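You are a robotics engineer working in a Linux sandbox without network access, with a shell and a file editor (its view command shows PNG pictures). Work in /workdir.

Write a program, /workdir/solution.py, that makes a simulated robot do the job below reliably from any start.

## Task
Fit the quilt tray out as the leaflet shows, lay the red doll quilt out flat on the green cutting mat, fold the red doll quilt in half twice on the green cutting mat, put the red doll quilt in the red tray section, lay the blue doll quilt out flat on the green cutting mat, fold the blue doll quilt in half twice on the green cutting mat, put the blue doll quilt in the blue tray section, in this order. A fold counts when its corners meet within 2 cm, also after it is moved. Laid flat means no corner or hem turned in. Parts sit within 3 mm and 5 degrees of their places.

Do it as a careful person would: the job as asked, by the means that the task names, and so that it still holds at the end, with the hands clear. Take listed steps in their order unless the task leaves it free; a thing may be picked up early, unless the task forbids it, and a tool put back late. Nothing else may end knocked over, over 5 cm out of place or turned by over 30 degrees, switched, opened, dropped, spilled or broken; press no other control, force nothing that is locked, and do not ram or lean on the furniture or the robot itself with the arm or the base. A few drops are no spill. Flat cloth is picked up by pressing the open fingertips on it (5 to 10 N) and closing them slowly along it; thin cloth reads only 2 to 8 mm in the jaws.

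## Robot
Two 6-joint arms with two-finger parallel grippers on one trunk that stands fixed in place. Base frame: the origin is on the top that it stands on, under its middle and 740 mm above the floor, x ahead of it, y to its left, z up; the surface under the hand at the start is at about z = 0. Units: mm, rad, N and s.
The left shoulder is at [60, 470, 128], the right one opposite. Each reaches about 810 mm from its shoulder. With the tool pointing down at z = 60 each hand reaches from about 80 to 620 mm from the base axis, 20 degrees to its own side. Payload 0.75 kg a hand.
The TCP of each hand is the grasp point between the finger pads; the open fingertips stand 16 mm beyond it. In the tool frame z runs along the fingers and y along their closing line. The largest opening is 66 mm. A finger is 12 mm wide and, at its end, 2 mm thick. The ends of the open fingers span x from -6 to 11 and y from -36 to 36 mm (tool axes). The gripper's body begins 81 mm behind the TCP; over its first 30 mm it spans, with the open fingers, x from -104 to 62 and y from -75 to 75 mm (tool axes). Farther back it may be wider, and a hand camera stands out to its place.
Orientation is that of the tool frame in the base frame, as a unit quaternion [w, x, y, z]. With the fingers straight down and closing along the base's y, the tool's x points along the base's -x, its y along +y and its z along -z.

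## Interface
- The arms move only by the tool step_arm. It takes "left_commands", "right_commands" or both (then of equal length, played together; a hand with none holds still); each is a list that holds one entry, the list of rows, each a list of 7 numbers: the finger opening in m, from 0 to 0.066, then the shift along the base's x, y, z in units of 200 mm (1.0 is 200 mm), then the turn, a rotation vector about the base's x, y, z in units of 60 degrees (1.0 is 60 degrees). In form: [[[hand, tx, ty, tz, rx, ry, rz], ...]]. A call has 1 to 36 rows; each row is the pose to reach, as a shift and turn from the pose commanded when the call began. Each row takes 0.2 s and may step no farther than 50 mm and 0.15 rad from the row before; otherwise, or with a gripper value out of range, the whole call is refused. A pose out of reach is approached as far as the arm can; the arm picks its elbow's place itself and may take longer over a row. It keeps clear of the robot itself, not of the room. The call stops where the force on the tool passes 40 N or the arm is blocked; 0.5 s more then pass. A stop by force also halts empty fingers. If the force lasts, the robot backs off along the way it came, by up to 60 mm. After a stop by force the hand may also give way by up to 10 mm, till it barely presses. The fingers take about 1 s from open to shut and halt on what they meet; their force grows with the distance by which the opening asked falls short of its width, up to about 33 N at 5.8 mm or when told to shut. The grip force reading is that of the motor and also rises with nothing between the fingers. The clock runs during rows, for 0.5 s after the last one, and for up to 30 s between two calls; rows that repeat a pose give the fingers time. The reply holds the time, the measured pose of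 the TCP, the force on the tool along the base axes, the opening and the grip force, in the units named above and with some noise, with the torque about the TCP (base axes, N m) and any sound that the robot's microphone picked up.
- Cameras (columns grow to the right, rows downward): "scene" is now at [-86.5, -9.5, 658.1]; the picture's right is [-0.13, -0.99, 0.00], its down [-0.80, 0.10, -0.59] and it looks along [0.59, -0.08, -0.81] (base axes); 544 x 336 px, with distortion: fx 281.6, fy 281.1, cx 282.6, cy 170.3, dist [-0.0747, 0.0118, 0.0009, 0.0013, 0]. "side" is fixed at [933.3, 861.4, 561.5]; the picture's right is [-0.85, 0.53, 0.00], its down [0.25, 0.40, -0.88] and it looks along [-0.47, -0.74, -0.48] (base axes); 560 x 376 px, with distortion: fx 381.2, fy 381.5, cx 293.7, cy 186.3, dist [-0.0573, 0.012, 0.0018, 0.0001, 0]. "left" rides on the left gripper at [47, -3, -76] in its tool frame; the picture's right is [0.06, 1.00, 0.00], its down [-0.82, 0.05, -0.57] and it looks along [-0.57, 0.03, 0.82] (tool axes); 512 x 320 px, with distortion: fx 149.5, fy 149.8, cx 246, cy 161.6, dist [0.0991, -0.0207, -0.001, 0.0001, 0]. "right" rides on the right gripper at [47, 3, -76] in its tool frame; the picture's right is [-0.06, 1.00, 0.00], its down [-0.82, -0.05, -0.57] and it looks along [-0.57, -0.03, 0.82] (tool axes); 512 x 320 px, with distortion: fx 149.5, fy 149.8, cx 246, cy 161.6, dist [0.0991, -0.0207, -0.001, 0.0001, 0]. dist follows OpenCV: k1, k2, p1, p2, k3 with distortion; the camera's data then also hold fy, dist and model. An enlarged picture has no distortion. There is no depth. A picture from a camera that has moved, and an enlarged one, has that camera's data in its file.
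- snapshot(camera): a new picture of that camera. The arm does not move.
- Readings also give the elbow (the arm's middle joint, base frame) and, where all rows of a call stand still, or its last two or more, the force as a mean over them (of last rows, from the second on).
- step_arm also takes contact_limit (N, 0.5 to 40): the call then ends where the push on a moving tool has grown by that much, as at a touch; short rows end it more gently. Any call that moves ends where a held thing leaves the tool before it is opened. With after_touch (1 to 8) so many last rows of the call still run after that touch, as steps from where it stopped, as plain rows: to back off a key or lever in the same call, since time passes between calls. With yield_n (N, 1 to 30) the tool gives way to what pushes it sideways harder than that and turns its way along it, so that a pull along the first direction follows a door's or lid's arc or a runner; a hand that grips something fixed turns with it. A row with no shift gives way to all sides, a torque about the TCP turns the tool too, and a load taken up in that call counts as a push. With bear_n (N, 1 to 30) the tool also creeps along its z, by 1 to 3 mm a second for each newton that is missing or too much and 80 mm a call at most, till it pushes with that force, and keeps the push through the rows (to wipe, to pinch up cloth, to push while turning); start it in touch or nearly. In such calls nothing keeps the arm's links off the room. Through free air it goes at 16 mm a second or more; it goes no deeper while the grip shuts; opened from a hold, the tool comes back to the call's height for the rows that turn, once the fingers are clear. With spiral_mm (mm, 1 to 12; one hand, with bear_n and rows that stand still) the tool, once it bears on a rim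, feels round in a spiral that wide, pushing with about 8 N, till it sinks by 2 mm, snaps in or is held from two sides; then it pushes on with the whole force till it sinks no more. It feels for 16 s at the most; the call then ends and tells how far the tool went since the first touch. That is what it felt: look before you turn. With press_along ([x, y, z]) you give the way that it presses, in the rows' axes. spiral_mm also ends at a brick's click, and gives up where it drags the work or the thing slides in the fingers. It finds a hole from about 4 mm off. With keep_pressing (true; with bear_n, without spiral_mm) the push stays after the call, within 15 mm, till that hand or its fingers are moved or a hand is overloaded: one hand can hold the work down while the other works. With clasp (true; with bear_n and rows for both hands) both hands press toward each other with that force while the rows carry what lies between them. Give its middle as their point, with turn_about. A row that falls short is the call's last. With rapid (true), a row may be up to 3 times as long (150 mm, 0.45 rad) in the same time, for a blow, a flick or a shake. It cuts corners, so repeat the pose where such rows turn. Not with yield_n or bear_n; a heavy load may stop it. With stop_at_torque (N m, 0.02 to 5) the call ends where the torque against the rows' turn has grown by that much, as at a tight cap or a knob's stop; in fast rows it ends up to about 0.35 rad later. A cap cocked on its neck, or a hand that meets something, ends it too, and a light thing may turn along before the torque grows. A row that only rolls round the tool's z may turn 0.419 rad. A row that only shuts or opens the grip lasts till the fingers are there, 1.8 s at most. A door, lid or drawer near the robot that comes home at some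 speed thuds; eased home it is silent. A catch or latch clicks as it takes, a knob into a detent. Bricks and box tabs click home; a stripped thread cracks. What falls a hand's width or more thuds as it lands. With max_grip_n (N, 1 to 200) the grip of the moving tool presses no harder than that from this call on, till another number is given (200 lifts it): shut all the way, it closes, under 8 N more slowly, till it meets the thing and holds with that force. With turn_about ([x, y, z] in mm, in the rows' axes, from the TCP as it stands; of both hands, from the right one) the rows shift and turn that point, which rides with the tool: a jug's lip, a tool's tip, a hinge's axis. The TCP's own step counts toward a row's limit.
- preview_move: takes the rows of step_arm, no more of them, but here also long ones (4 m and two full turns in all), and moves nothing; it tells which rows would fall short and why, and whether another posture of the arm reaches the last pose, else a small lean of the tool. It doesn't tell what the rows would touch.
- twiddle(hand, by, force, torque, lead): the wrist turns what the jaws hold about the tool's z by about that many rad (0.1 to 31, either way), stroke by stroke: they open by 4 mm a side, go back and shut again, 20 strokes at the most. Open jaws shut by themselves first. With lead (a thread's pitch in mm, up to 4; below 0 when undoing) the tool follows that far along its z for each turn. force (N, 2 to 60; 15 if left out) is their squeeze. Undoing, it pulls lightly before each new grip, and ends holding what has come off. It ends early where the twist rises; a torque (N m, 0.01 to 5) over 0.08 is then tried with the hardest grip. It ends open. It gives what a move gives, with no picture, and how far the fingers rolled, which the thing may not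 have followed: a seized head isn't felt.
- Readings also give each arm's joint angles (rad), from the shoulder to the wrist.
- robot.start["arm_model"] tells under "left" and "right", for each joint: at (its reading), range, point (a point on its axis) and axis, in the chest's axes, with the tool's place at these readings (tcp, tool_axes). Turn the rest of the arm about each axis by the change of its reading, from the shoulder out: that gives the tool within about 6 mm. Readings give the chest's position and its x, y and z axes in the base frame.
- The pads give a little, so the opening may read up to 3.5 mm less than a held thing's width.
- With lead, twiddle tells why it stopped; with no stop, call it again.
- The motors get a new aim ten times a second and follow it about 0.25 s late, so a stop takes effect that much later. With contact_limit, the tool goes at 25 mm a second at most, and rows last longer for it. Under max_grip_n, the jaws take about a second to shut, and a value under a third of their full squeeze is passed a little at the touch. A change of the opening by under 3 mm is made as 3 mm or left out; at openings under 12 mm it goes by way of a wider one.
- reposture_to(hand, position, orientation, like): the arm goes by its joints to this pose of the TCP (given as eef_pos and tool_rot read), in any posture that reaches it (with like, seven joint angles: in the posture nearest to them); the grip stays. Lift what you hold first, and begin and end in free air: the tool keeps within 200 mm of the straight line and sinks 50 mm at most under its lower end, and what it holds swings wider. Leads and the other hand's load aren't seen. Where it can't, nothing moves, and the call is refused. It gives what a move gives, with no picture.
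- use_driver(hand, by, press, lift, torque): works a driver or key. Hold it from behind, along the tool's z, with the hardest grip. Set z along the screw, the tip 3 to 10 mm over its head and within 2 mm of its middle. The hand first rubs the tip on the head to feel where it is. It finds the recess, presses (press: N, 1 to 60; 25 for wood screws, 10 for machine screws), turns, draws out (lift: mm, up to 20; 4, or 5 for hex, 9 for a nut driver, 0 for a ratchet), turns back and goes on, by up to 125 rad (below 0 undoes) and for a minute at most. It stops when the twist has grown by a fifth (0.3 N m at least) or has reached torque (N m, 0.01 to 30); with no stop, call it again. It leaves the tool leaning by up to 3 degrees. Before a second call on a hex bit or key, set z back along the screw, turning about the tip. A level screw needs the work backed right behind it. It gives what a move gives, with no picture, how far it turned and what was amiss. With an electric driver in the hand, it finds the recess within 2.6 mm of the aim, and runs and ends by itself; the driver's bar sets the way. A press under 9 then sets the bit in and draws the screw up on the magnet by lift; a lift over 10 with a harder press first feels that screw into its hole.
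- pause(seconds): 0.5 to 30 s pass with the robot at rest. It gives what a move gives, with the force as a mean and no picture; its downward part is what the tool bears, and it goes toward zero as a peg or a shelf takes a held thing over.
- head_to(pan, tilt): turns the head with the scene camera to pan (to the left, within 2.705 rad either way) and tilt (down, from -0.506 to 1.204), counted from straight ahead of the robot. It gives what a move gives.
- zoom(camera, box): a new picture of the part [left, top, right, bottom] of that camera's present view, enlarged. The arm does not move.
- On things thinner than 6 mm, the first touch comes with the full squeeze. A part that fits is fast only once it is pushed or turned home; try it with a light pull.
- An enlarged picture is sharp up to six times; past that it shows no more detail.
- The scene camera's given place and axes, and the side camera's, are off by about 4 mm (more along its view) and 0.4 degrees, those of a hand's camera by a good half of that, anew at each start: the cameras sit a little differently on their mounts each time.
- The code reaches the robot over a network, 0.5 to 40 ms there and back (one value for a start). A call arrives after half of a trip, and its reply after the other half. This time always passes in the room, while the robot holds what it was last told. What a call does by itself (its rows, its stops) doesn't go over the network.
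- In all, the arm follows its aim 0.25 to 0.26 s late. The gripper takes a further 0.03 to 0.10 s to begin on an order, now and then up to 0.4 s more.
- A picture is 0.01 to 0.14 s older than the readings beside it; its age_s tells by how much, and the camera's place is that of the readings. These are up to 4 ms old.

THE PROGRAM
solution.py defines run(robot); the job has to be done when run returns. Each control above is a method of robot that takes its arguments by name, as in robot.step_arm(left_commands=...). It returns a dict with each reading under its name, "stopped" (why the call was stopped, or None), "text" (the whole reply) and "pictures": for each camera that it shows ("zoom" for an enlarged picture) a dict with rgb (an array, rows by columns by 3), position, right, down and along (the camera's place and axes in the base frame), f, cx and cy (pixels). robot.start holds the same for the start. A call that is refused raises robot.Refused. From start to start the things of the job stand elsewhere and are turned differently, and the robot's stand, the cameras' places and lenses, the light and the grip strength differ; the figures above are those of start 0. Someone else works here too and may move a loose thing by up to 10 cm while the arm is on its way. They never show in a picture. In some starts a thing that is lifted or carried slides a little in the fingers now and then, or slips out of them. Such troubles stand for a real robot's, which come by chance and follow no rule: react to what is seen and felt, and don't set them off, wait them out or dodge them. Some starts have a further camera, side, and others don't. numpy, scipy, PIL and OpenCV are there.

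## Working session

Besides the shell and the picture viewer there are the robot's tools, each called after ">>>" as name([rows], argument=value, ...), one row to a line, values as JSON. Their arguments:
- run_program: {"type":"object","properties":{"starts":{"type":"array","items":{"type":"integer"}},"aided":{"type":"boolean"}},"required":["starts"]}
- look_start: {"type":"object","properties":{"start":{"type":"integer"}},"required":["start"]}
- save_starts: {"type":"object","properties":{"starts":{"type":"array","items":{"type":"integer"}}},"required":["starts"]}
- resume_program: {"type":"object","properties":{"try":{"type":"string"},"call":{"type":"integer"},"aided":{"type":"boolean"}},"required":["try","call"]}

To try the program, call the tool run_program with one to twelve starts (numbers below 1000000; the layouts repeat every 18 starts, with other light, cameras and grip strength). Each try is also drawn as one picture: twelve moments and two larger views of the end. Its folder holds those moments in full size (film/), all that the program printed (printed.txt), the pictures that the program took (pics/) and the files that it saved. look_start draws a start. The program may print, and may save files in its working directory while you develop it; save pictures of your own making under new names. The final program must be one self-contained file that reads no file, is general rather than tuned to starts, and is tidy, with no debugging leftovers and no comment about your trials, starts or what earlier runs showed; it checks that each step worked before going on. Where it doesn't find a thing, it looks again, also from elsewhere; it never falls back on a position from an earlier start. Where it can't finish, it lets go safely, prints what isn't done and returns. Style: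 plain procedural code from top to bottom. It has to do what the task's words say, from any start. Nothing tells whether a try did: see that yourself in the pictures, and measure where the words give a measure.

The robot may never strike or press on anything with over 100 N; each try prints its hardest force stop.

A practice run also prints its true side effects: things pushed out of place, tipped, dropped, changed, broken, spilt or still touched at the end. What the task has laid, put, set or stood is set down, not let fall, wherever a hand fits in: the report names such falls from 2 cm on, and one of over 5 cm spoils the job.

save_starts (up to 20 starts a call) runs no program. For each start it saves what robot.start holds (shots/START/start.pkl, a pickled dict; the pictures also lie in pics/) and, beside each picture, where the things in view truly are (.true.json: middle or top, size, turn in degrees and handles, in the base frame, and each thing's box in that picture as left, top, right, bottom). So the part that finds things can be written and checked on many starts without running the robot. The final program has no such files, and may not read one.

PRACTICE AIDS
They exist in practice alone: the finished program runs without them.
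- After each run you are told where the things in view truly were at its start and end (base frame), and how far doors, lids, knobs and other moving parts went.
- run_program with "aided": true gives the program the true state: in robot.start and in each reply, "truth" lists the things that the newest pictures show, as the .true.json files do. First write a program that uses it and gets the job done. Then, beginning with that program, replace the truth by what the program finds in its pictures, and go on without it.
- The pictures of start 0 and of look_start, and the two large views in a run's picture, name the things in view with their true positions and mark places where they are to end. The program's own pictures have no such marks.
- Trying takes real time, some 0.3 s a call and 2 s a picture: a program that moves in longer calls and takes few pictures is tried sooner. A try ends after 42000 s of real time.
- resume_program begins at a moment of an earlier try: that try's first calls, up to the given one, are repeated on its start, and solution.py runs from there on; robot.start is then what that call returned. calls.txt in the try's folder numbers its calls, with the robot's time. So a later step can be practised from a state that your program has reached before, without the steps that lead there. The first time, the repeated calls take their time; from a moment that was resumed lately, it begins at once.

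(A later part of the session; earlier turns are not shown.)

```bash
cd /workdir; cat src/50_see_cloth.py src/60_flatten.py
```

```text
# ---------------------------------------------------------------- seeing the quilts

CELL = 1.5
SHORT_SIDE, LONG_SIDE, LAYER = 275.0, 298.0, 7.0


def table_limits():
    return state["mat"][:2] + [-290, -340], state["mat"][:2] + [420, 580]


def table_cells():
    low, high = table_limits()
    return np.stack(np.meshgrid(np.arange(low[0], high[0], CELL), np.arange(low[1], high[1], CELL), indexing="ij"), -1)


def filled(points):
    """The table's cells inside the hull of plane points."""
    mask = np.zeros(table_cells().shape[:2], np.uint8)
    corners = np.round((points - table_limits()[0]) / CELL).astype(np.int32)[:, ::-1]
    return cv2.fillConvexPoly(mask, cv2.convexHull(np.ascontiguousarray(corners)), 1) > 0


def fabrics(camera):
    """The table's tones, where they may be fabric of any kind, and where surely red or blue fabric."""
    smooth = cv2.GaussianBlur(from_above(camera, *table_limits(), 0.0, CELL).astype(np.float32), (0, 0), 0.8)
    tone = tones(smooth) - camera["mat colour"]
    magenta, warm, bright = np.moveaxis(tone, -1, 0)
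    red = (magenta > 0.65) & (warm > 0.55)
    blue = (magenta > 0.3) & (warm < -0.05) & (bright > -1.3)
    cream = (magenta > 0.15) & (warm - 0.6 * bright < 0.3) & (bright > -0.5)
    covered = (magenta > 0.27) & (bright > -0.9) & (abs(on_mat(table_cells())).max(-1) < MAT_HALF - 5)
    return tone, red | blue | cream | covered, {"red": red, "blue": blue}


def quilt_mask(camera, colour):
    """The table's cells behind a quilt; whatever looks as it did in the backdrop is left out."""
    tone, fabric, dyed = fabrics(camera)
    if "fixtures" in state:
        fabric &= ~(state["fixtures"] & (abs(tone - state["backdrop"]).max(-1) < 0.2))
    tray = extent(TRAY, state["tray"], 4)
    fabric &= ~filled(on_plane(camera["position"], tray - camera["position"]))
    fabric = ndimage.binary_opening(ndimage.binary_closing(fabric, iterations=2), iterations=3) & fabric
    dyed = {name: ndimage.binary_opening(mask & fabric, iterations=2) for name, mask in dyed.items()}
    away = {name: ndimage.distance_transform_edt(~mask) * CELL if mask.any() else np.inf for name, mask in dyed.items()}
    own = fabric & (away[colour] <= np.minimum(np.minimum(away["red"], away["blue"]), 70))
    labels, count = ndimage.label(ndimage.binary_fill_holes(ndimage.binary_closing(own, iterations=3)))
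    votes = np.bincount(labels[dyed[colour]], minlength=count + 1)
    votes[0] = votes[labels[-8]] = 0
    return (labels == np.argmax(votes)) & (votes.max() * CELL ** 2 > 1500)


def table_view():
    return zoom("scene", at_height(np.array(np.meshgrid(*np.transpose(table_limits()))).T.reshape(-1, 2), 0.0))


def note_backdrop():
    """Records what on the table looks like fabric, but is no quilt."""
    camera = table_view()
    state["backdrop"], fabric, _ = fabrics(camera)
    quilts = ndimage.binary_dilation(quilt_mask(camera, "red") | quilt_mask(camera, "blue"), iterations=3)
    state["fixtures"] = ndimage.binary_dilation(fabric & ~quilts, iterations=3) & ~quilts


def outline_of(camera, mask, thickness):
    """The outline of a slab that hides those cells: anticlockwise, in steps of 2 mm."""
    shrink = 1 - thickness / camera["position"][2]
    foot = (camera["position"][:2] - table_limits()[0]) / CELL * (1 - shrink)
    top = cv2.warpAffine(mask.astype(np.float32), np.c_[np.eye(2) * shrink, foot[::-1]], mask.shape[::-1]) > 0.5
    contours, _ = cv2.findContours((mask & top).astype(np.uint8), cv2.RETR_EXTERNAL, cv2.CHAIN_APPROX_NONE)
    points = max(contours, key=len)[:, 0, ::-1] * CELL + table_limits()[0]
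    points = ndimage.gaussian_filter1d(points, 1.0, axis=0, mode="wrap")
    points = points if cv2.contourArea(points.astype(np.float32), oriented=True) > 0 else points[::-1]
    way = np.r_[0, np.cumsum(np.linalg.norm(np.diff(points, axis=0), axis=1))]
    return np.stack([np.interp(np.arange(0, way[-1], 2.0), way, column) for column in points.T], 1)


def quilt_outline(colour, thickness=LAYER):
    """Looks for a quilt on the mat, then all over the table; gives its outline, or None."""
    park()
    view = square_around(state["mat"] + [-10, 25, 0], MAT_HALF + 45)
    camera = zoom("scene", view)
    mask = quilt_mask(camera, colour)
    if not mask.any() or (ndimage.binary_dilation(mask, iterations=3) & ~filled(view[:, :2])).any():
        camera = table_view()
        mask = quilt_mask(camera, colour)
    state["last seen"] = colour, mask, fabrics(camera)[2][colour]
    return outline_of(camera, mask, thickness) if mask.any() else None


def quilt_has_moved():
    """Whether the quilt that was last looked at shows somewhere else now; the hands may hide some of it."""
    colour, mask, dyed = state["last seen"]
    camera = zoom("scene", square_around(table_cells()[mask].mean(0), 230))
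    known = ndimage.binary_dilation(mask | dyed | state["fixtures"], iterations=5)
    new = ndimage.binary_opening(quilt_mask(camera, colour) & fabrics(camera)[2][colour] & ~known, iterations=2)
    return new.sum() * CELL ** 2 > 400


def line_through(points):
    """A point on the straight line that fits points, and its direction, which is theirs."""
    fit = cv2.fitLine(points.astype(np.float32), cv2.DIST_HUBER, 1.0, 0.01, 0.01)[:, 0].astype(float)
    return fit[2:], fit[:2] * np.sign(fit[:2] @ (points[-1] - points[0]))


def crossing(first, second):
    return first[0] + first[1] * np.linalg.lstsq(np.c_[first[1], -second[1]], second[0] - first[0], rcond=None)[0][0]


def four_corners(outline):
    """The corners of the four-sided figure that fits an outline, anticlockwise from the near right one."""
    middle, _, angle = cv2.minAreaRect(outline.astype(np.float32))
    own = turned(outline - middle, -wrap(np.radians(angle), np.pi / 2))
    ends = [np.argmax(own @ way) for way in ((-1, -1), (1, -1), (1, 1), (-1, 1))]
    sides = [np.roll(outline, -start, 0)[:max((end - start) % len(outline), 12)] for start, end in loop(ends)]
    lines = [line_through(side[len(side) // 12:-(len(side) // 12)]) for side in sides]
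    return np.array([crossing(lines[index - 1], lines[index]) for index in range(4)])


def side_lengths(corners):
    return np.linalg.norm(np.roll(corners, -1, 0) - corners, axis=1)


def roughness(outline, corners):
    """How far an outline and a figure's sides part at the most."""
    sides = np.vstack([np.linspace(start, end, 150) for start, end in loop(list(corners))])
    apart = np.linalg.norm(outline[:, None] - sides, axis=2)
    return max(apart.min(0).max(), apart.min(1).max())

# ---------------------------------------------------------------- holding cloth

BITE, INSET = 26.0, 20.0
GRIPPER_BODY = np.array([(x, y, z) for x in (-104, 62) for y in (-75, 75) for z in (-97, -140)], float)


def biting(pose, inward, opening, rise):
    """The pose whose inner fingertip is at a pose's place, and higher than the outer one by a rise."""
    lean = np.arcsin(rise / max(opening, 11 + 1.3 * rise))
    return pose + np.r_[-inward * opening / 2 * np.cos(lean), opening / 2 * np.sin(lean), 0, inward * lean]


def press_on(poses, force, check=True):
    """Brings hands down on a quilt and presses; with check, only if the quilt is still where it was seen."""
    move({hand: [raised(where(hand), max(0, 100 - where(hand)[2])), raised(pose, 100), raised(pose, 35)]
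          for hand, pose in poses.items()})
    if check and quilt_has_moved():
        return False
    move({hand: raised(pose, 9) for hand, pose in poses.items()}, step=12, rest=1)
    hold_still(poses, rows=7, bear_n=force, press_along=DOWN)
    return True


def shut_along(ways, openings):
    """Shuts the fingers through openings while the hands go through as many poses."""
    commands = {hand + "_commands": [[[width / 1000, *row[1:]] for width, row in zip(openings[1:], rows_along(hand, way))]]
                for hand, way in ways.items()}
    state["opening"].update({hand: 0.0 for hand in ways})
    if call("step_arm", **commands)["stopped"] or max(gap(hand) for hand in ways) > 18:
        hold_still(ways)


def press_open(grasps, opening, rise, force):
    """Presses the open fingertips on cloth; tells whether it was still there.

    A grasp is the pose of the shut fingers and the way into the cloth. The finger on that
    side will stay in its place; with no such way, both fingers move.
    """
    starts = {hand: biting(*grasp, opening, rise) for hand, grasp in grasps.items()}
    state["opening"].update({hand: opening for hand in grasps})
    there = press_on(starts, force)
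    state["landed"] = {hand: where(hand) - starts[hand] for hand in grasps}
    return there


def close_on(grasps, opening, rise):
    openings = np.r_[np.linspace(opening, 0, int(opening / 6) + 1), 0]
    shut_along({hand: [biting(*grasp, width, rise) + state["landed"][hand] for width in openings]
                for hand, grasp in grasps.items()}, openings)


def pinch(grasps, opening, press=5.0):
    """Picks flat cloth up; gives the hands that hold some."""
    if not press_open(grasps, opening, 0.0, press):
        return []
    close_on(grasps, opening, 0.0)
    return holding(grasps)


def holding(hands):
    return [hand for hand in hands if gap(hand) > THINNEST]


def let_go(hands, opening=24.0):
    """Opens the fingers a little and draws them out backward."""
    grip(hands, opening, rows=2)
    move({hand: where(hand) - np.r_[60 * tool_axes(where(hand))[:, 2], 0, 0, 0] for hand in hands}, step=15)


def beside(hand, tip, other):
    """A grasp pose that closes about square to the line to the other hand and keeps clear of it; or None."""
    line = bearing(other - tip)
    line = outward(hand, tip) + wrap(line - outward(hand, tip))
    choices = [(lean, twist) for lean in np.arange(0, 0.8, 0.04) for twist in np.arange(-0.75, 0.8, 0.15)]
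    for lean, twist in sorted(choices, key=lambda choice: choice[0] + 2 * abs(choice[1])):
        pose = np.r_[tip, 0, line + twist, heading(line + twist) * lean]
        bulk = ((GRIPPER_BODY @ tool_axes(pose).T)[:, :2] @ heading(line)).max()
        if wrist_distance(hand, pose) < WRIST_REACH and bulk < np.linalg.norm(other - tip) / 2 - 12:
            return pose
    return None


def hem_grasps(left, right, inward):
    """The two hands' grasps at the ends of a hem, or None where they can't get there."""
    along = unit(left - right)
    tips = {"left": left - INSET * along + BITE * inward, "right": right + INSET * along + BITE * inward}
    grasps = {}
    for hand, other in zip(HANDS, HANDS[::-1]):
        pose = beside(hand, tips[hand], tips[other])
        if pose is None:
            return None
        closing = heading(pose[3] + np.pi / 2)
        grasps[hand] = pose, closing * np.sign(closing @ inward)
    return grasps


def facing(left, right, height, tilt=0.0):
    """The poses of hands that hold a hem between two points; tilt leans them away from the robot."""
    line, poses = bearing(left - right), {}
    inward = np.clip((245 - np.linalg.norm(left - right)) / 230, 0, 0.75)
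    for hand, tip, yaw in (("left", left, line - np.pi), ("right", right, line)):
        poses[hand] = np.r_[tip, height, yaw, heading(yaw) * inward + tilt * heading(line - np.pi / 2)]
    return poses


def carry(stations, **options):
    return move({hand: [poses[hand] for poses in stations] for hand in HANDS}, **options)


def span():
    return np.linalg.norm(where("left")[:3] - where("right")[:3])


# ---------------------------------------------------------------- laying a quilt out flat

def stretch():
    """Takes the hands apart until the hem between them is straight."""
    widest = LONG_SIDE - 2 * INSET
    while span() < widest - 6:
        before, along = span(), np.r_[unit(where("left")[:3] - where("right")[:3]), 0, 0, 0]
        stride = min(10, (widest - before) / 2)
        stopped = move({hand: where(hand) + SIDE[hand] * stride * along for hand in HANDS}, step=5)
        if stopped or span() - before < 0.9 * stride:
            move({hand: where(hand) - SIDE[hand] * 6 * along for hand in HANDS}, step=5)
            return


def lay_by_hem(grasps):
    """Hangs a quilt from both hands and draws it out on the mat toward the robot."""
    held = pinch(grasps, BITE + 12)
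    move({hand: raised(where(hand), 70) for hand in HANDS}, step=20)
    held = holding(held)
    if len(held) < 2:
        let_go([hand for hand in HANDS if hand not in held], WIDE_OPEN)
        if held:
            park([hand for hand in HANDS if hand not in held])
            draw_out(held[0])
        return
    mat_x, middle = state["mat"][0], state["mat"][1] + 28

    def station(x, z, tilt=0.4):
        return facing(np.array([x, middle + width / 2]), np.array([x, middle - width / 2]), z, tilt)

    width = min(span(), LONG_SIDE - 2 * INSET)
    carry([station(mat_x + 50, 250, 0.2), station(mat_x + 110, 330)])
    stretch()
    width = min(span(), LONG_SIDE - 2 * INSET)
    far = mat_x + 165
    if width > SHORT_SIDE - 2 * INSET - 14:
        depth = SHORT_SIDE if width > (SHORT_SIDE + LONG_SIDE) / 2 - 2 * INSET else LONG_SIDE
        drop, near = depth - BITE - 2, mat_x - 162 + BITE
        carry([station(far, drop + 25)], rest=3)
        way = [(far, drop + 18), (far - 40, drop - 8), (far - 110, drop - 30)]
    else:
        drop, near = SHORT_SIDE - BITE, mat_x - MAT_HALF
        carry([station(far, 350)], rest=3)
        way = [(far - 55, drop), (far - 130, drop - 30)]
    way += [(far + share * (near - far), z) for share, z in ((0.63, 0.72 * drop), (0.85, 0.4 * drop), (0.96, 30), (1, 12))]
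    carry([station(x, z) for x, z in way], step=25, rest=1)
    state["let go at"] = np.array([near, middle])
    let_go(HANDS)


def draw_out(hand):
    """Hangs a quilt from one hand and draws it out slantwise, so that a corner trails."""
    far, near = ((110, -45), (-190, 240)) if hand == "left" else ((110, 70), (-190, -60))
    far, near = state["mat"][:2] + far, state["mat"][:2] + near
    yaw = where(hand)[3] + outward(hand, far) - outward(hand, where(hand))
    lifted = reaching(hand, at_height(where(hand), 240), where(hand)[3])
    move({hand: [lifted, reaching(hand, at_height(far, 395), yaw, 0.5, reach=FULL_REACH)]}, rest=3)
    way = ((0.1, 350), (0.3, 290), (0.6, 200), (0.85, 100), (0.96, 35), (1, 14))
    move({hand: [reaching(hand, at_height(far + share * (near - far), z), yaw, 0.45, reach=FULL_REACH)
                 for share, z in way]}, step=28, rest=1)
    state["let go at"] = near
    let_go([hand], 40.0)


def outline_tips(outline):
    """The outline's sharp outer corners: their indices, and for every point how square it turns there."""
    before, after = outline - np.roll(outline, 14, 0), np.roll(outline, -14, 0) - outline
    turn = wrap(np.arctan2(*after.T[::-1]) - np.arctan2(*before.T[::-1]))
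    tips = np.flatnonzero((turn > 0.7) & (turn == ndimage.maximum_filter1d(turn, 25, mode="wrap")))
    return tips, np.exp(-((turn - 1.5) / 0.5) ** 2)


def hem_end(outline, tips, start, way):
    """Where the outline, followed from a tip, meets the next tip or stops being about straight."""
    order = (start + way * np.arange(min(len(outline) // 2, 175))) % len(outline)
    points, end = outline[order], start
    for count in range(15, len(order)):
        normal = turned(unit(points[count] - points[2]), np.pi / 2)
        if abs((points[2:count] - points[2]) @ normal).max() < 4 + 0.09 * count:
            end = order[count]
            if end in tips:
                break
    return end


def freshness(colour, point):
    """Low near the places where the quilt was last held or where a grasp has come to nothing."""
    tried = sum(np.exp(-(np.linalg.norm(point - place) / 40) ** 2) for place in state["tried"][colour])
    return np.linalg.norm(point - state.get("let go at", point)) / 300 - 0.6 * tried


def best_hem(colour, outline):
    """The grasps for the likeliest hem that runs from a true corner, roughly across the robot; or None."""
    tips, square = outline_tips(outline)
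    best = (-np.inf, None)
    for tip in tips[square[tips] > 0.3]:
        for way in (1, -1):
            end = hem_end(outline, tips, tip, way)
            chord = (outline[end] - outline[tip]) * way
            length = np.linalg.norm(chord)
            if not 150 < length < LONG_SIDE + 20 or abs(chord[1]) < 0.55 * length:
                continue
            left, right = sorted((outline[tip], outline[end]), key=lambda point: -point[1])
            grasps = hem_grasps(left, right, turned(unit(chord), np.pi / 2))
            score = length / 200 + 0.5 * (square[tip] + square[end]) + 2 * freshness(colour, (left + right) / 2)
            if grasps and score > best[0]:
                best = (score, grasps)
    return best[1]


def lay_by_corner(colour, outline):
    """Picks a quilt up by its likeliest corner and draws it out."""
    tips, square = outline_tips(outline)
    choices = []
    for index in [*tips, *range(0, len(outline), 25)]:
        around = outline[(index + np.array([-14, 14])) % len(outline)]
        point = outline[index] + 28 * turned(unit(around[1] - around[0]), np.pi / 2)
        for hand in HANDS:
            pose = reaching(hand, at_height(point, 0), outward(hand, point))
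            score = square[index] + freshness(colour, point) - np.hypot(*pose[4:]) + 0.3 * SIDE[hand] - point[0] / 600
            choices.append((score, hand, pose))
    _, hand, pose = max(choices, key=lambda choice: choice[0])
    state["tried"][colour].append(pose[:2])
    if pinch({hand: (pose, np.zeros(2))}, 48.0, press=6.0):
        move({hand: raised(where(hand), 70)}, step=20)
    if holding([hand]):
        draw_out(hand)
    else:
        let_go([hand], WIDE_OPEN)


def flat_corners(outline):
    """The corners of a quilt that lies flat, or None."""
    corners = four_corners(outline)
    sides = np.sort(side_lengths(corners).reshape(2, 2).min(0))
    flat = sides[0] > SHORT_SIDE - 7 and sides[1] > LONG_SIDE - 8 and roughness(outline, corners) < 9
    return corners if flat else None


def well_placed(corners):
    """Whether a flat quilt lies all on the mat, about square to it and near enough to be folded."""
    own = on_mat(corners)
    return abs(own).max() < MAT_HALF - 2 and own[:, 0].mean() < 5 and abs(own[1, 0] - own[2, 0]) < 45


def lay_flat(colour):
    """Lays a quilt out flat and square on the mat; gives its corners."""
    for _ in range(14):
        outline = quilt_outline(colour)
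        if outline is None:
            raise Unfinished(f"the {colour} quilt was not found")
        corners = flat_corners(outline)
        if corners is not None and well_placed(corners):
            return corners
        grasps = best_hem(colour, outline)
        if grasps:
            lay_by_hem(grasps)
        else:
            lay_by_corner(colour, outline)
    raise Unfinished(f"the {colour} quilt could not be laid flat")
```

```bash
cd /workdir; cat exp/dev.py exp/devc.py exp/hfold.py exp/f6.py exp/h1.py exp/h2.py exp/h3.py exp/f5.py; cat build.sh; cat summ.py; cat show.py
```

```text
# ---- dev hooks
import time, pickle
np.set_printoptions(precision=1,suppress=True,linewidth=200)
LOG=[]; CAMS=[]
def log(*a):
    with open('log.txt','a') as f: print('[%d %.0fs]'%(len(LOG),state['readings']['t']),*a,file=f)
def fmt(p): return '(%.1f %.1f %.1f | %.1f %.1f %.1f)'%(*p[:3],*np.degrees(p[3:]))
_call=call
def call(name,**kw):
    t=time.time(); r=_call(name,**kw)
    LOG.append(dict(name=name,kw=kw,wall=time.time()-t,r={k:v for k,v in r.items() if k!='pictures'}))
    return r
_move=move
def move(ways,**kw):
    r=_move(ways,**kw)
    for h,w in ways.items():
        g=np.atleast_2d(w)[-1]; log('  move',h,fmt(g),'err',fmt(where(h)-g),'F',state['readings'][h+'_wrist_force'],'gap',gap(h),(r or '')[:90])
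    return r
_hold=hold_still
def hold_still(hands,rows=1,**kw):
    r=_hold(hands,rows,**kw)
    for h in hands: log('  hold',h,kw,fmt(where(h)),'F',state['readings'][h+'_wrist_force'],'gap',gap(h),state['readings'][h+'_gripper_force'],(r or '')[:90])
    return r
def _keep(name,c):
    CAMS.append(dict(n=len(LOG),name=name,cam={k:v for k,v in c.items() if k!='rgb'},tools={h:true_tool(h) for h in HANDS},gap={h:gap(h) for h in HANDS},mat=state.get('mat'),truth=state['readings'].get('truth'),tag=state.get('tag')))
    log('  pic',len(CAMS)-1,name)
    return c
_snap,_zoom=snapshot,zoom
def snapshot(name): return _keep(name,_snap(name))
def zoom(name,points): return _keep(name,_zoom(name,points))
_corr=corrected
def corrected(name,camera): return camera if name=='side' else _corr(name,camera)
def side(points):
    if 'side' in state['robot'].start['pictures']:
        state['mounts']['side']=(state['robot'].start['pictures']['side'],None,None)
        v=state['mounts']['side'][0]; px=project(v,points); lo=np.clip(px.min(0),0,[500,330]); hi=np.clip(px.max(0),lo+40,[560,376])
        return _keep('side',call('zoom',camera='side',box=[int(x) for x in (*lo,*hi)])['pictures']['zoom'])
def truth(name): return [t for t in state['readings'].get('truth',[]) if t['name']==name]
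def dump():
    pickle.dump(dict(log=LOG,cams=CAMS,state={k:v for k,v in state.items() if k not in('robot','readings','mounts')}),open('log.pkl','wb'))
def variant(n): return int(round(state['robot'].start['pictures']['scene']['f']*10))%n
def guarded(fn):
    def run(robot):
        import traceback
        w=time.time(); begin(robot)
        try: fn()
        except Exception: log(traceback.format_exc()); print(traceback.format_exc()[-300:])
        dump(); print('wall %.0f sim %.0f'%(time.time()-w,state['readings']['t']))
    return run
def ffmt(f): return 'None' if f is None else '[%.1f %.1f %.1f | yaw %.1f tilt %.1f %.1f]'%(*f[:3,3],np.degrees(yaw_of(f)),*np.degrees(f[2,:2]))
_settle=settle
def settle(goals,**kw):
    n=len(LOG); _settle(goals,**kw)
    for h,g in goals.items(): log('  settle',h,len(LOG)-n,'calls',fmt(g),'err',fmt(where(h)-g))
_fit=fit_edges
def fit_edges(cams,shape,frame,*a,**kw):
    f,q=_fit(cams,shape,frame,*a,**kw); log('    fit r%.0f'%shape['radius'],len(cams),'q %.2f'%q,ffmt(f),'moved',fmt(twist_between(frame,f))); return f,q
def traced(name):
    fn=globals()[name]
    def g(*a,**kw):
        log(name,'...',*[x['name'] if isinstance(x,dict) and 'name' in x else x for x in a if isinstance(x,(str,float,int)) or (isinstance(x,dict) and 'name' in x)])
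        r=fn(*a,**kw)
        log(name,'->',*[(ffmt(x) if getattr(x,'shape',0)==(4,4) else str(x)[:200] if not isinstance(x,(dict,list)) else type(x).__name__) for x in (r if isinstance(r,tuple) else (r,))]); return r
    globals()[name]=g
for _n in ('find_part','take','line_up','push_home','part_at_seat','fit_part'): traced(_n)
def start_number():
    p=state['robot'].start['pictures']
    return {(281.6, 149.5): 0, (288.4, 149.5): 1, (272.3, 149.5): 2, (240.3, 149.5): 3, (292.6, 149.5): 4, (297.2, 149.5): 5, (305.5, 149.5): 6, (259.3, 149.5): 7, (284.0, 149.5): 8, (282.7, 149.5): 9, (308.4, 149.5): 10, (276.9, 149.5): 11, (253.9, 149.5): 12, (288.3, 149.5): 13, (265.3, 149.5): 14, (262.9, 149.5): 15, (299.9, 149.5): 16, (242.8, 149.5): 17}.get((round(p['scene']['f'],2),round(p['left']['f'],2)),-1)

# ---- cloth dev hooks
NAMES={'red':'red doll quilt','blue':'blue doll quilt'}
def true_quilt(colour):
    q=truth(NAMES[colour]); m=truth('green cutting mat')
    if m: state['true mat']=np.array(m[0]['top'][:2],float)
    if not q or 'true mat' not in state: return None,None
    q=q[0]; C=np.array(q['own_corners'],float); C[:,:2]=turned(C[:,:2]-state['true mat'],state['mat'][2])+state['mat'][:2]
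    return C,q
def tell(colour,tag):
    C,q=true_quilt(colour)
    if C is None: log('TRUE',colour,tag,'none'); return
    if q['lies_open']<0.42 and np.ptp(C[:,:2],axis=0).max()<70:
        o=np.argsort(C[:,2]); d=C[o,:2]-C[o[0],:2]
        log('TRUE',colour,tag,'pack at',C[o[0],:2].round(),'order',o,'d',d[1:].round().astype(int).tolist(),'z',C[o,2],'top',q['top_z'],'SPREAD %.0f'%max(np.linalg.norm(a-b) for a in d for b in d))
    else: log('TRUE',colour,tag,C.round().astype(int).tolist(),'open',q['lies_open'],'top',q['top_z'])
_qo=quilt_outline
def quilt_outline(colour,*a,**kw):
    state['colour']=colour; state['tag']=colour+' '+state.get('phase',''); o=_qo(colour,*a,**kw); tell(colour,state.get('phase',''))
    CAMS[-1]['outline']=o
    if o is not None: F=four_corners(o); log('SEEN',F.round().astype(int).tolist(),side_lengths(F).round(),'rough %.0f'%roughness(o,F))
    return o
_pinch=close_on
def close_on(grasps,*a,**kw):
    for c in CAMS[::-1]:
        if 'outline' in c: c['grasps']=[g[0] for g in grasps.values()]; break
    r=_pinch(grasps,*a,**kw); log('PINCH',{h:(fmt(g[0]),gap(h)) for h,g in grasps.items()}); return r
def peek(colour,tag,around=None,half=200,pics=False):
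    state['tag']=tag; p=state['mat']+[0,20,0] if around is None else around
    zoom('scene',square_around(p,half)); tell(colour,tag); C,q=true_quilt(colour)
    if pics and q: side(square_around(np.array(q['centre']),120,q['centre'][2]))
    return C
def phase(name):
    fn=globals()[name]
    def g(*a,**kw):
        log('>>',name); r=fn(*a,**kw); state['phase']=name; return r
    globals()[name]=g
for _n in ('lay_by_hem','lay_by_corner','turn_strip'): phase(_n)

_sv=section_view
def section_view(colour):
    state['tag']=colour+' section '+state.get('phase',''); c=_sv(colour); tell(colour,'section'); CAMS[-1]['tray']=state['tray']; return c
phase('put_away')
_fc=folded_corners
def folded_corners(colour,layers):
    r=_fc(colour,layers); log('FOLDED',colour,layers,r is not None); CAMS[-1]['accepted']=r is not None; return r
_lf=lay_flat
def lay_flat(colour):
    r=_lf(colour); log('FLAT',colour); CAMS[-1]['accepted']=True; return r
_pa=put_away
def put_away(colour,c):
    r=_pa(colour,c); dump(); return r

def stage(tag,hands=HANDS,pics=False):
    colour=state['colour']; mid=np.mean([where(h) for h in hands],0)
    C=peek(colour,tag,mid,190)
    if C is None: return
    out=[]
    for h in hands:
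        tip,axes=true_tool(h); k=np.argsort(np.linalg.norm(C-tip,axis=1))[:2 if len(hands)>1 else 4]; out.append((h[0],tip.round().astype(int).tolist(),[(int(j),((C[j]-tip)@axes).round().astype(int).tolist()) for j in k],gap(h)))
    log('STAGE',tag,out); CAMS[-1]['C']=C
    if pics or state.get('pics'): side(square_around(mid,130,20))
_fold=fold
def fold(c,layers):
    log('>> fold',layers,FOLDS[layers]); state['doing']='f%d'%layers; r=_fold(c,layers); state['doing']=None; state['phase']='fold%d'%layers; return r
_sa=shut_along
def shut_along(ways,o):
    if state.get('doing') and o[0]>60: stage(state['doing']+'in',list(ways))
    _sa(ways,o)
    if state.get('doing'): stage(state['doing']+'shut',list(ways))
_lg=let_go
def let_go(hands,*a):
    if state.get('doing'): stage(state['doing']+'end',list(hands))
    _lg(hands,*a)
_pa2=put_away
def put_away(colour,c):
    state['doing']='pa'; r=_pa2(colour,c); state['doing']=None; return r
_sl=slide
def slide(*a,**k):
    _sl(*a,**k); state['phase']='slide'
def tilted(hand, pose, rotation_vector):
    return pose_of(hand, pose[:3], spin(rotation_vector) @ tool_axes(pose))
ARC = ((0.03, 0.09), (0.12, 0.22), (0.3, 0.35), (0.5, 0.39), (0.7, 0.33), (0.88, 0.19), (0.97, 0.08), (1, 0))
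def end_fold(corners,hands,bite=25.,rise=9.,press=5.,held=14.,tilt=0.55,low=24.,layers=2):
    log('>> fold',layers,dict(kind='end%d'%len(hands),bite=bite,rise=rise,press=press,held=held,tilt=tilt)); state['doing']='f%d'%layers
    away,leftward=axes_of(corners); inward=-away
    far,near=dict(zip(HANDS,corners[[2,1]])),dict(zip(HANDS,corners[[3,0]]))
    inset={'left':22.,'right':-36.} if len(hands)==2 else {'left':56.}
    starts={h:far[h]-inset[h]*leftward+bite*inward for h in hands}; ends={h:near[h]-inset[h]*leftward-held*inward for h in hands}
    grasps={}
    for h in hands:
        for lean in np.arange(0,0.85,0.03):
            pose=np.r_[starts[h],0,bearing(away)-SIDE[h]*np.pi/2,-SIDE[h]*leftward*lean]
            bulk=(-SIDE[h]*(GRIPPER_BODY@tool_axes(pose).T)[:,:2]@leftward).max()
            if wrist_distance(h,biting(pose,inward,0,rise))<WRIST_REACH and (len(hands)==1 or bulk<np.linalg.norm(starts['left']-starts['right'])/2-10): break
        grasps[h]=pose,inward
    if len(pinch(grasps,bite+14,rise,press))==len(hands):
        axis=np.cross(UP,np.r_[inward,0]); first=-np.arcsin(rise/(11+1.3*rise)); ways={}
        for h in hands:
            drift=state['landed'][h][:2]; a=starts[h]+drift; b=ends[h]+(drift@leftward)*leftward-(drift@away)*away
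            ways[h]=[tilted(h,np.r_[a+s*(b-a),4+(low-4)*s+z*np.linalg.norm(b-a),grasps[h][0][3:]],axis*np.interp(s,(0,0.3,1),(first,0,tilt))) for s,z in ARC]
        if not move({h:[*w[:-1],raised(w[-1],9)] for h,w in ways.items()},step=20): move({h:w[-1] for h,w in ways.items()},step=4,rest=1)
    kept=len(holding(hands))==len(hands)
    stage('f%dend'%layers,list(hands)); commands={}; ws=np.linspace(0,24,5)
    for h in hands:
        now=where(h); y=tool_axes(now)[:,1]; y=y*np.sign(y[2])
        rows=rows_along(h,[now+np.r_[y*w/2,0,0,0] for w in [*ws,24,24]])
        commands[h+'_commands']=[[[w/1000,*r[1:]] for w,r in zip([*ws[1:],24],rows)]]; state['opening'][h]=24.
    call('step_arm',**commands)
    move({h:where(h)-np.r_[60*tool_axes(where(h))[:,2],0,0,0] for h in hands},step=15)
    state['doing']=None; state['phase']='fold%d'%layers
    return kept
def closeups(colour,layers,corners):
    state['tag']=colour+' close%d'%layers
    for k in ((0,3) if layers==2 else (3,)): zoom('scene',square_around(corners[k],60,10))
def look(tag,at=None,half=70):
    peek('red',tag,None,220); side(square_around(where('right') if at is None else at,half,20))
def main():
    restore(); c=folded_corners('red',4); nr,fr,fl,nl=c
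    y0=bearing(fr+fl-nr-nl); mid=c.mean(0)
    shove('left',mid,state['mat'][:2]+[-60,105],y0-np.pi/2,-y0,32)
    c=folded_corners('red',4); nr,fr,fl,nl=c
    inward=unit(nl+fl-nr-fr); yaw=bearing(inward)-np.pi/2; edge=(nr+fr)/2
    state['opening']['left']=40.
    press_on('left',np.r_[edge+80*inward,32,yaw-np.pi/2,-0.35*inward],4.)
    state['opening']['right']=66.
    L=1.03
    press_on('right',shovelling(at_height(edge-14*inward,0),yaw,66,L),2.)
    look('borne'); dz=where('right')[2]-shovelling(at_height(edge,0),yaw,66,L)[2]; log('dz',dz)
    for d in (8,22,36):
        move({'right':shovelling(at_height(edge+d*inward,dz),yaw,66,L)},step=4,rest=1); look('in %d'%d)
    ws=np.r_[np.linspace(66,0,12),0]
    rows=rows_along('right',[shovelling(at_height(edge+36*inward,dz+(66-w)/11),yaw,w,0.85+(L-0.85)*w/66) for w in ws])
    call('step_arm',right_commands=[[[w/1000,*r[1:]] for w,r in zip(ws[1:],rows)]]); state['opening']['right']=0.; log('PINCH',gap('right'),fmt(where('right'))); look('shut')
    move({'left':raised(where('left'),60)},step=15); park(['left'])
    g=where('right')
    move({'right':[np.r_[g[:2]+a*inward,z,yaw,l*inward] for a,z,l in ((5,40,.8),(25,100,.55),(60,160,.4),(60,240,.4))]},step=20,rest=2)
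    peek('red','hang',None,260); side(square_around(where('right'),110,where('right')[2]-60))
    find_tray(); tray=state['tray']
    way=[np.r_[placed(tray,[-102,across+8,z]),yaw_of(tray),lean*tray[:2,1]] for across,z,lean in WAY_IN]
    move({'right':way[0]},step=22,rest=3); move({'right':way[1:]},step=14,rest=1)
    mid=placed(tray,[-102,0,0]); peek('red','down',mid,170)
    let_go(['right'],30.); park(); peek('red','stowed',mid,170); side(square_around(mid,140,30))
run=guarded(main)
def main():
    restore(); state['pics']=True
    c=folded_corners('red',2)
    end_fold(c,HANDS)
    c=four_corners(quilt_outline('red',24)); side(square_around(c.mean(0),110,10))
    log(stow('red')); side(square_around(placed(state['tray'],[-102,0,0]),140,30))
run=guarded(main)
def main():
    restore(); state['pics']=True
    c=folded_corners('red',2)
    if c is not None:
        fold(c,2); c=four_corners(quilt_outline('red',24)); side(square_around(c.mean(0),110,10))
    log(stow('red')); side(square_around(placed(state['tray'],[-102,0,0]),140,30))
run=guarded(main)
def main():
    restore(); state['pics']=True
    turn_strip(folded_corners('red',2))
    fold(four_corners(quilt_outline('red',16)),2); c=four_corners(quilt_outline('red',24)); side(square_around(c.mean(0),110,10))
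    put_away('red',c); section_view('red'); side(square_around(placed(state['tray'],[-102,0,0]),140,30))
run=guarded(main)
run=guarded(do_job)
#!/bin/bash
# build.sh expN  -> dev build ; build.sh expN r -> resume build ; build.sh -> final build
cd /workdir
if [ -z "$1" ]; then cat src/*.py > solution.py; elif [ -z "$2" ]; then cat src/*.py exp/dev.py exp/devc.py exp/$1.py > solution.py; else cat src/*.py exp/dev.py exp/resume_state.py exp/devc.py exp/$1.py > solution.py; fi
python3 -c "import ast;ast.parse(open('solution.py').read())" && wc -l solution.py
# summ.py runs... : one line per quilt attempt, from the truth beside the pictures
import sys,pickle,re,numpy as np
def unit(v): return v/np.linalg.norm(v)
def q_of(c,col):
    q=[t for t in c['truth'] or [] if t['name']==col+' doll quilt']; return q[0] if q else None
def two(q):
    C=np.array(q['own_corners']); o=np.argsort(C[:,1]); R,L=C[o[:2]],C[o[2:]]; R=R[np.argsort(R[:,2])]; L=L[np.argsort(L[:,2])]
    al=unit(L[0,:2]-R[0,:2]); ac=np.array([-al[1],al[0]]); f=lambda d:'(%d,%d)'%(round(d[:2]@ac),round(d[:2]@al))
    return 'F1 w%d R%s L%s'%(np.linalg.norm(L[0,:2]-R[0,:2]),f(R[1]-R[0]),f(L[1]-L[0]))
def four(q,al,order=None):
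    C=np.array(q['own_corners']); o=np.argsort(C[:,2]) if order is None else order; d=C[o,:2]-C[o[0],:2]; ac=np.array([al[1],-al[0]])
    sp=max(np.linalg.norm(a-b) for a in d for b in d)
    return 'al%s ac%s z%d-%d top%d S%d'%(str([round(x@al) for x in d[1:]]).replace(' ',''),str([round(x@ac) for x in d[1:]]).replace(' ',''),C[:,2].min(),C[:,2].max(),q['top_z'],round(sp)),o
for run in sys.argv[1:]:
    try: D=pickle.load(open(run+'/log.pkl','rb'))
    except Exception: print(run,'no log'); continue
    txt=open(run+'/log.txt').read(); line=run.split('/')[-1]; order=None; last=None
    line+=' takes%d'%len(re.findall(r'take \.\.\.',txt))
    for c in D['cams']:
        tag=c['tag'] or ''
        if not('outline' in c or 'tray' in c): continue
        col=tag.split()[0]; q=q_of(c,col); ph=tag.split()[-1]
        if col!=last: line+='\n  '+col[0]+':'; last=col; ph='' if 'outline' in c else ph
        if q is None: line+=' ?'; continue
        ok='' if c.get('accepted',True) else '!REJ'
        if 'tray' in c:
            if ph=='put_away': line+=' | IN '+four(q,-c['tray'][:2,0],order)[0]+' @%d,%d'%tuple(np.array(q['centre'][:2])-[t for t in c['truth'] if t['name']==col+' tray section'][0]['top'][:2]) if [t for t in c['truth'] if t['name']==col+' tray section'] else ' | IN '+four(q,-c['tray'][:2,0],order)[0]
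        elif ph=='fold_toward_robot' and 'accepted' in c: line+=' | '+two(q)+ok
        elif ph in('fold_to_the_right','put_away') and 'accepted' in c:
            s,o=four(q,np.array([0,-1.]),order if ph=='put_away' else None); order=o; line+=' | F2 '+s+ok
        else:
            line+={'lay_by_hem':'H','lay_by_corner':'C'}.get(ph,'.')
            if c.get('accepted'): line+='[%.2f top%d]'%(q['lies_open'],q['top_z'])
    if 'Traceback' in txt: line+='\n  EXC '+txt.strip().splitlines()[-1][:150]
    print(line,'t=%d'%max(l['r'].get('t',0) for l in D['log']))
# show.py run [names] [first last] : montage of a run's pictures, labelled by tag
import sys
from lib import *
run=sys.argv[1]; names=sys.argv[2].split(',') if len(sys.argv)>2 else None
lo,hi=(int(sys.argv[3]),int(sys.argv[4])) if len(sys.argv)>4 else (17,999)
cols=int(sys.argv[5]) if len(sys.argv)>5 else 4
D=loadrun(run); ims=[]
for k,c in enumerate(D['cams']):
    if lo<=k<=hi and (names is None or names==['all'] or c['name'] in names):
        im=cv2.imread(c['file']); cv2.putText(im,'%d %s'%(k,c['tag']),(4,22),0,0.8,(0,255,255),2); ims.append(im)
mont('tmp/m.png',ims,cols,1600//cols,int(1600//cols*0.68)); print(len(ims))
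```

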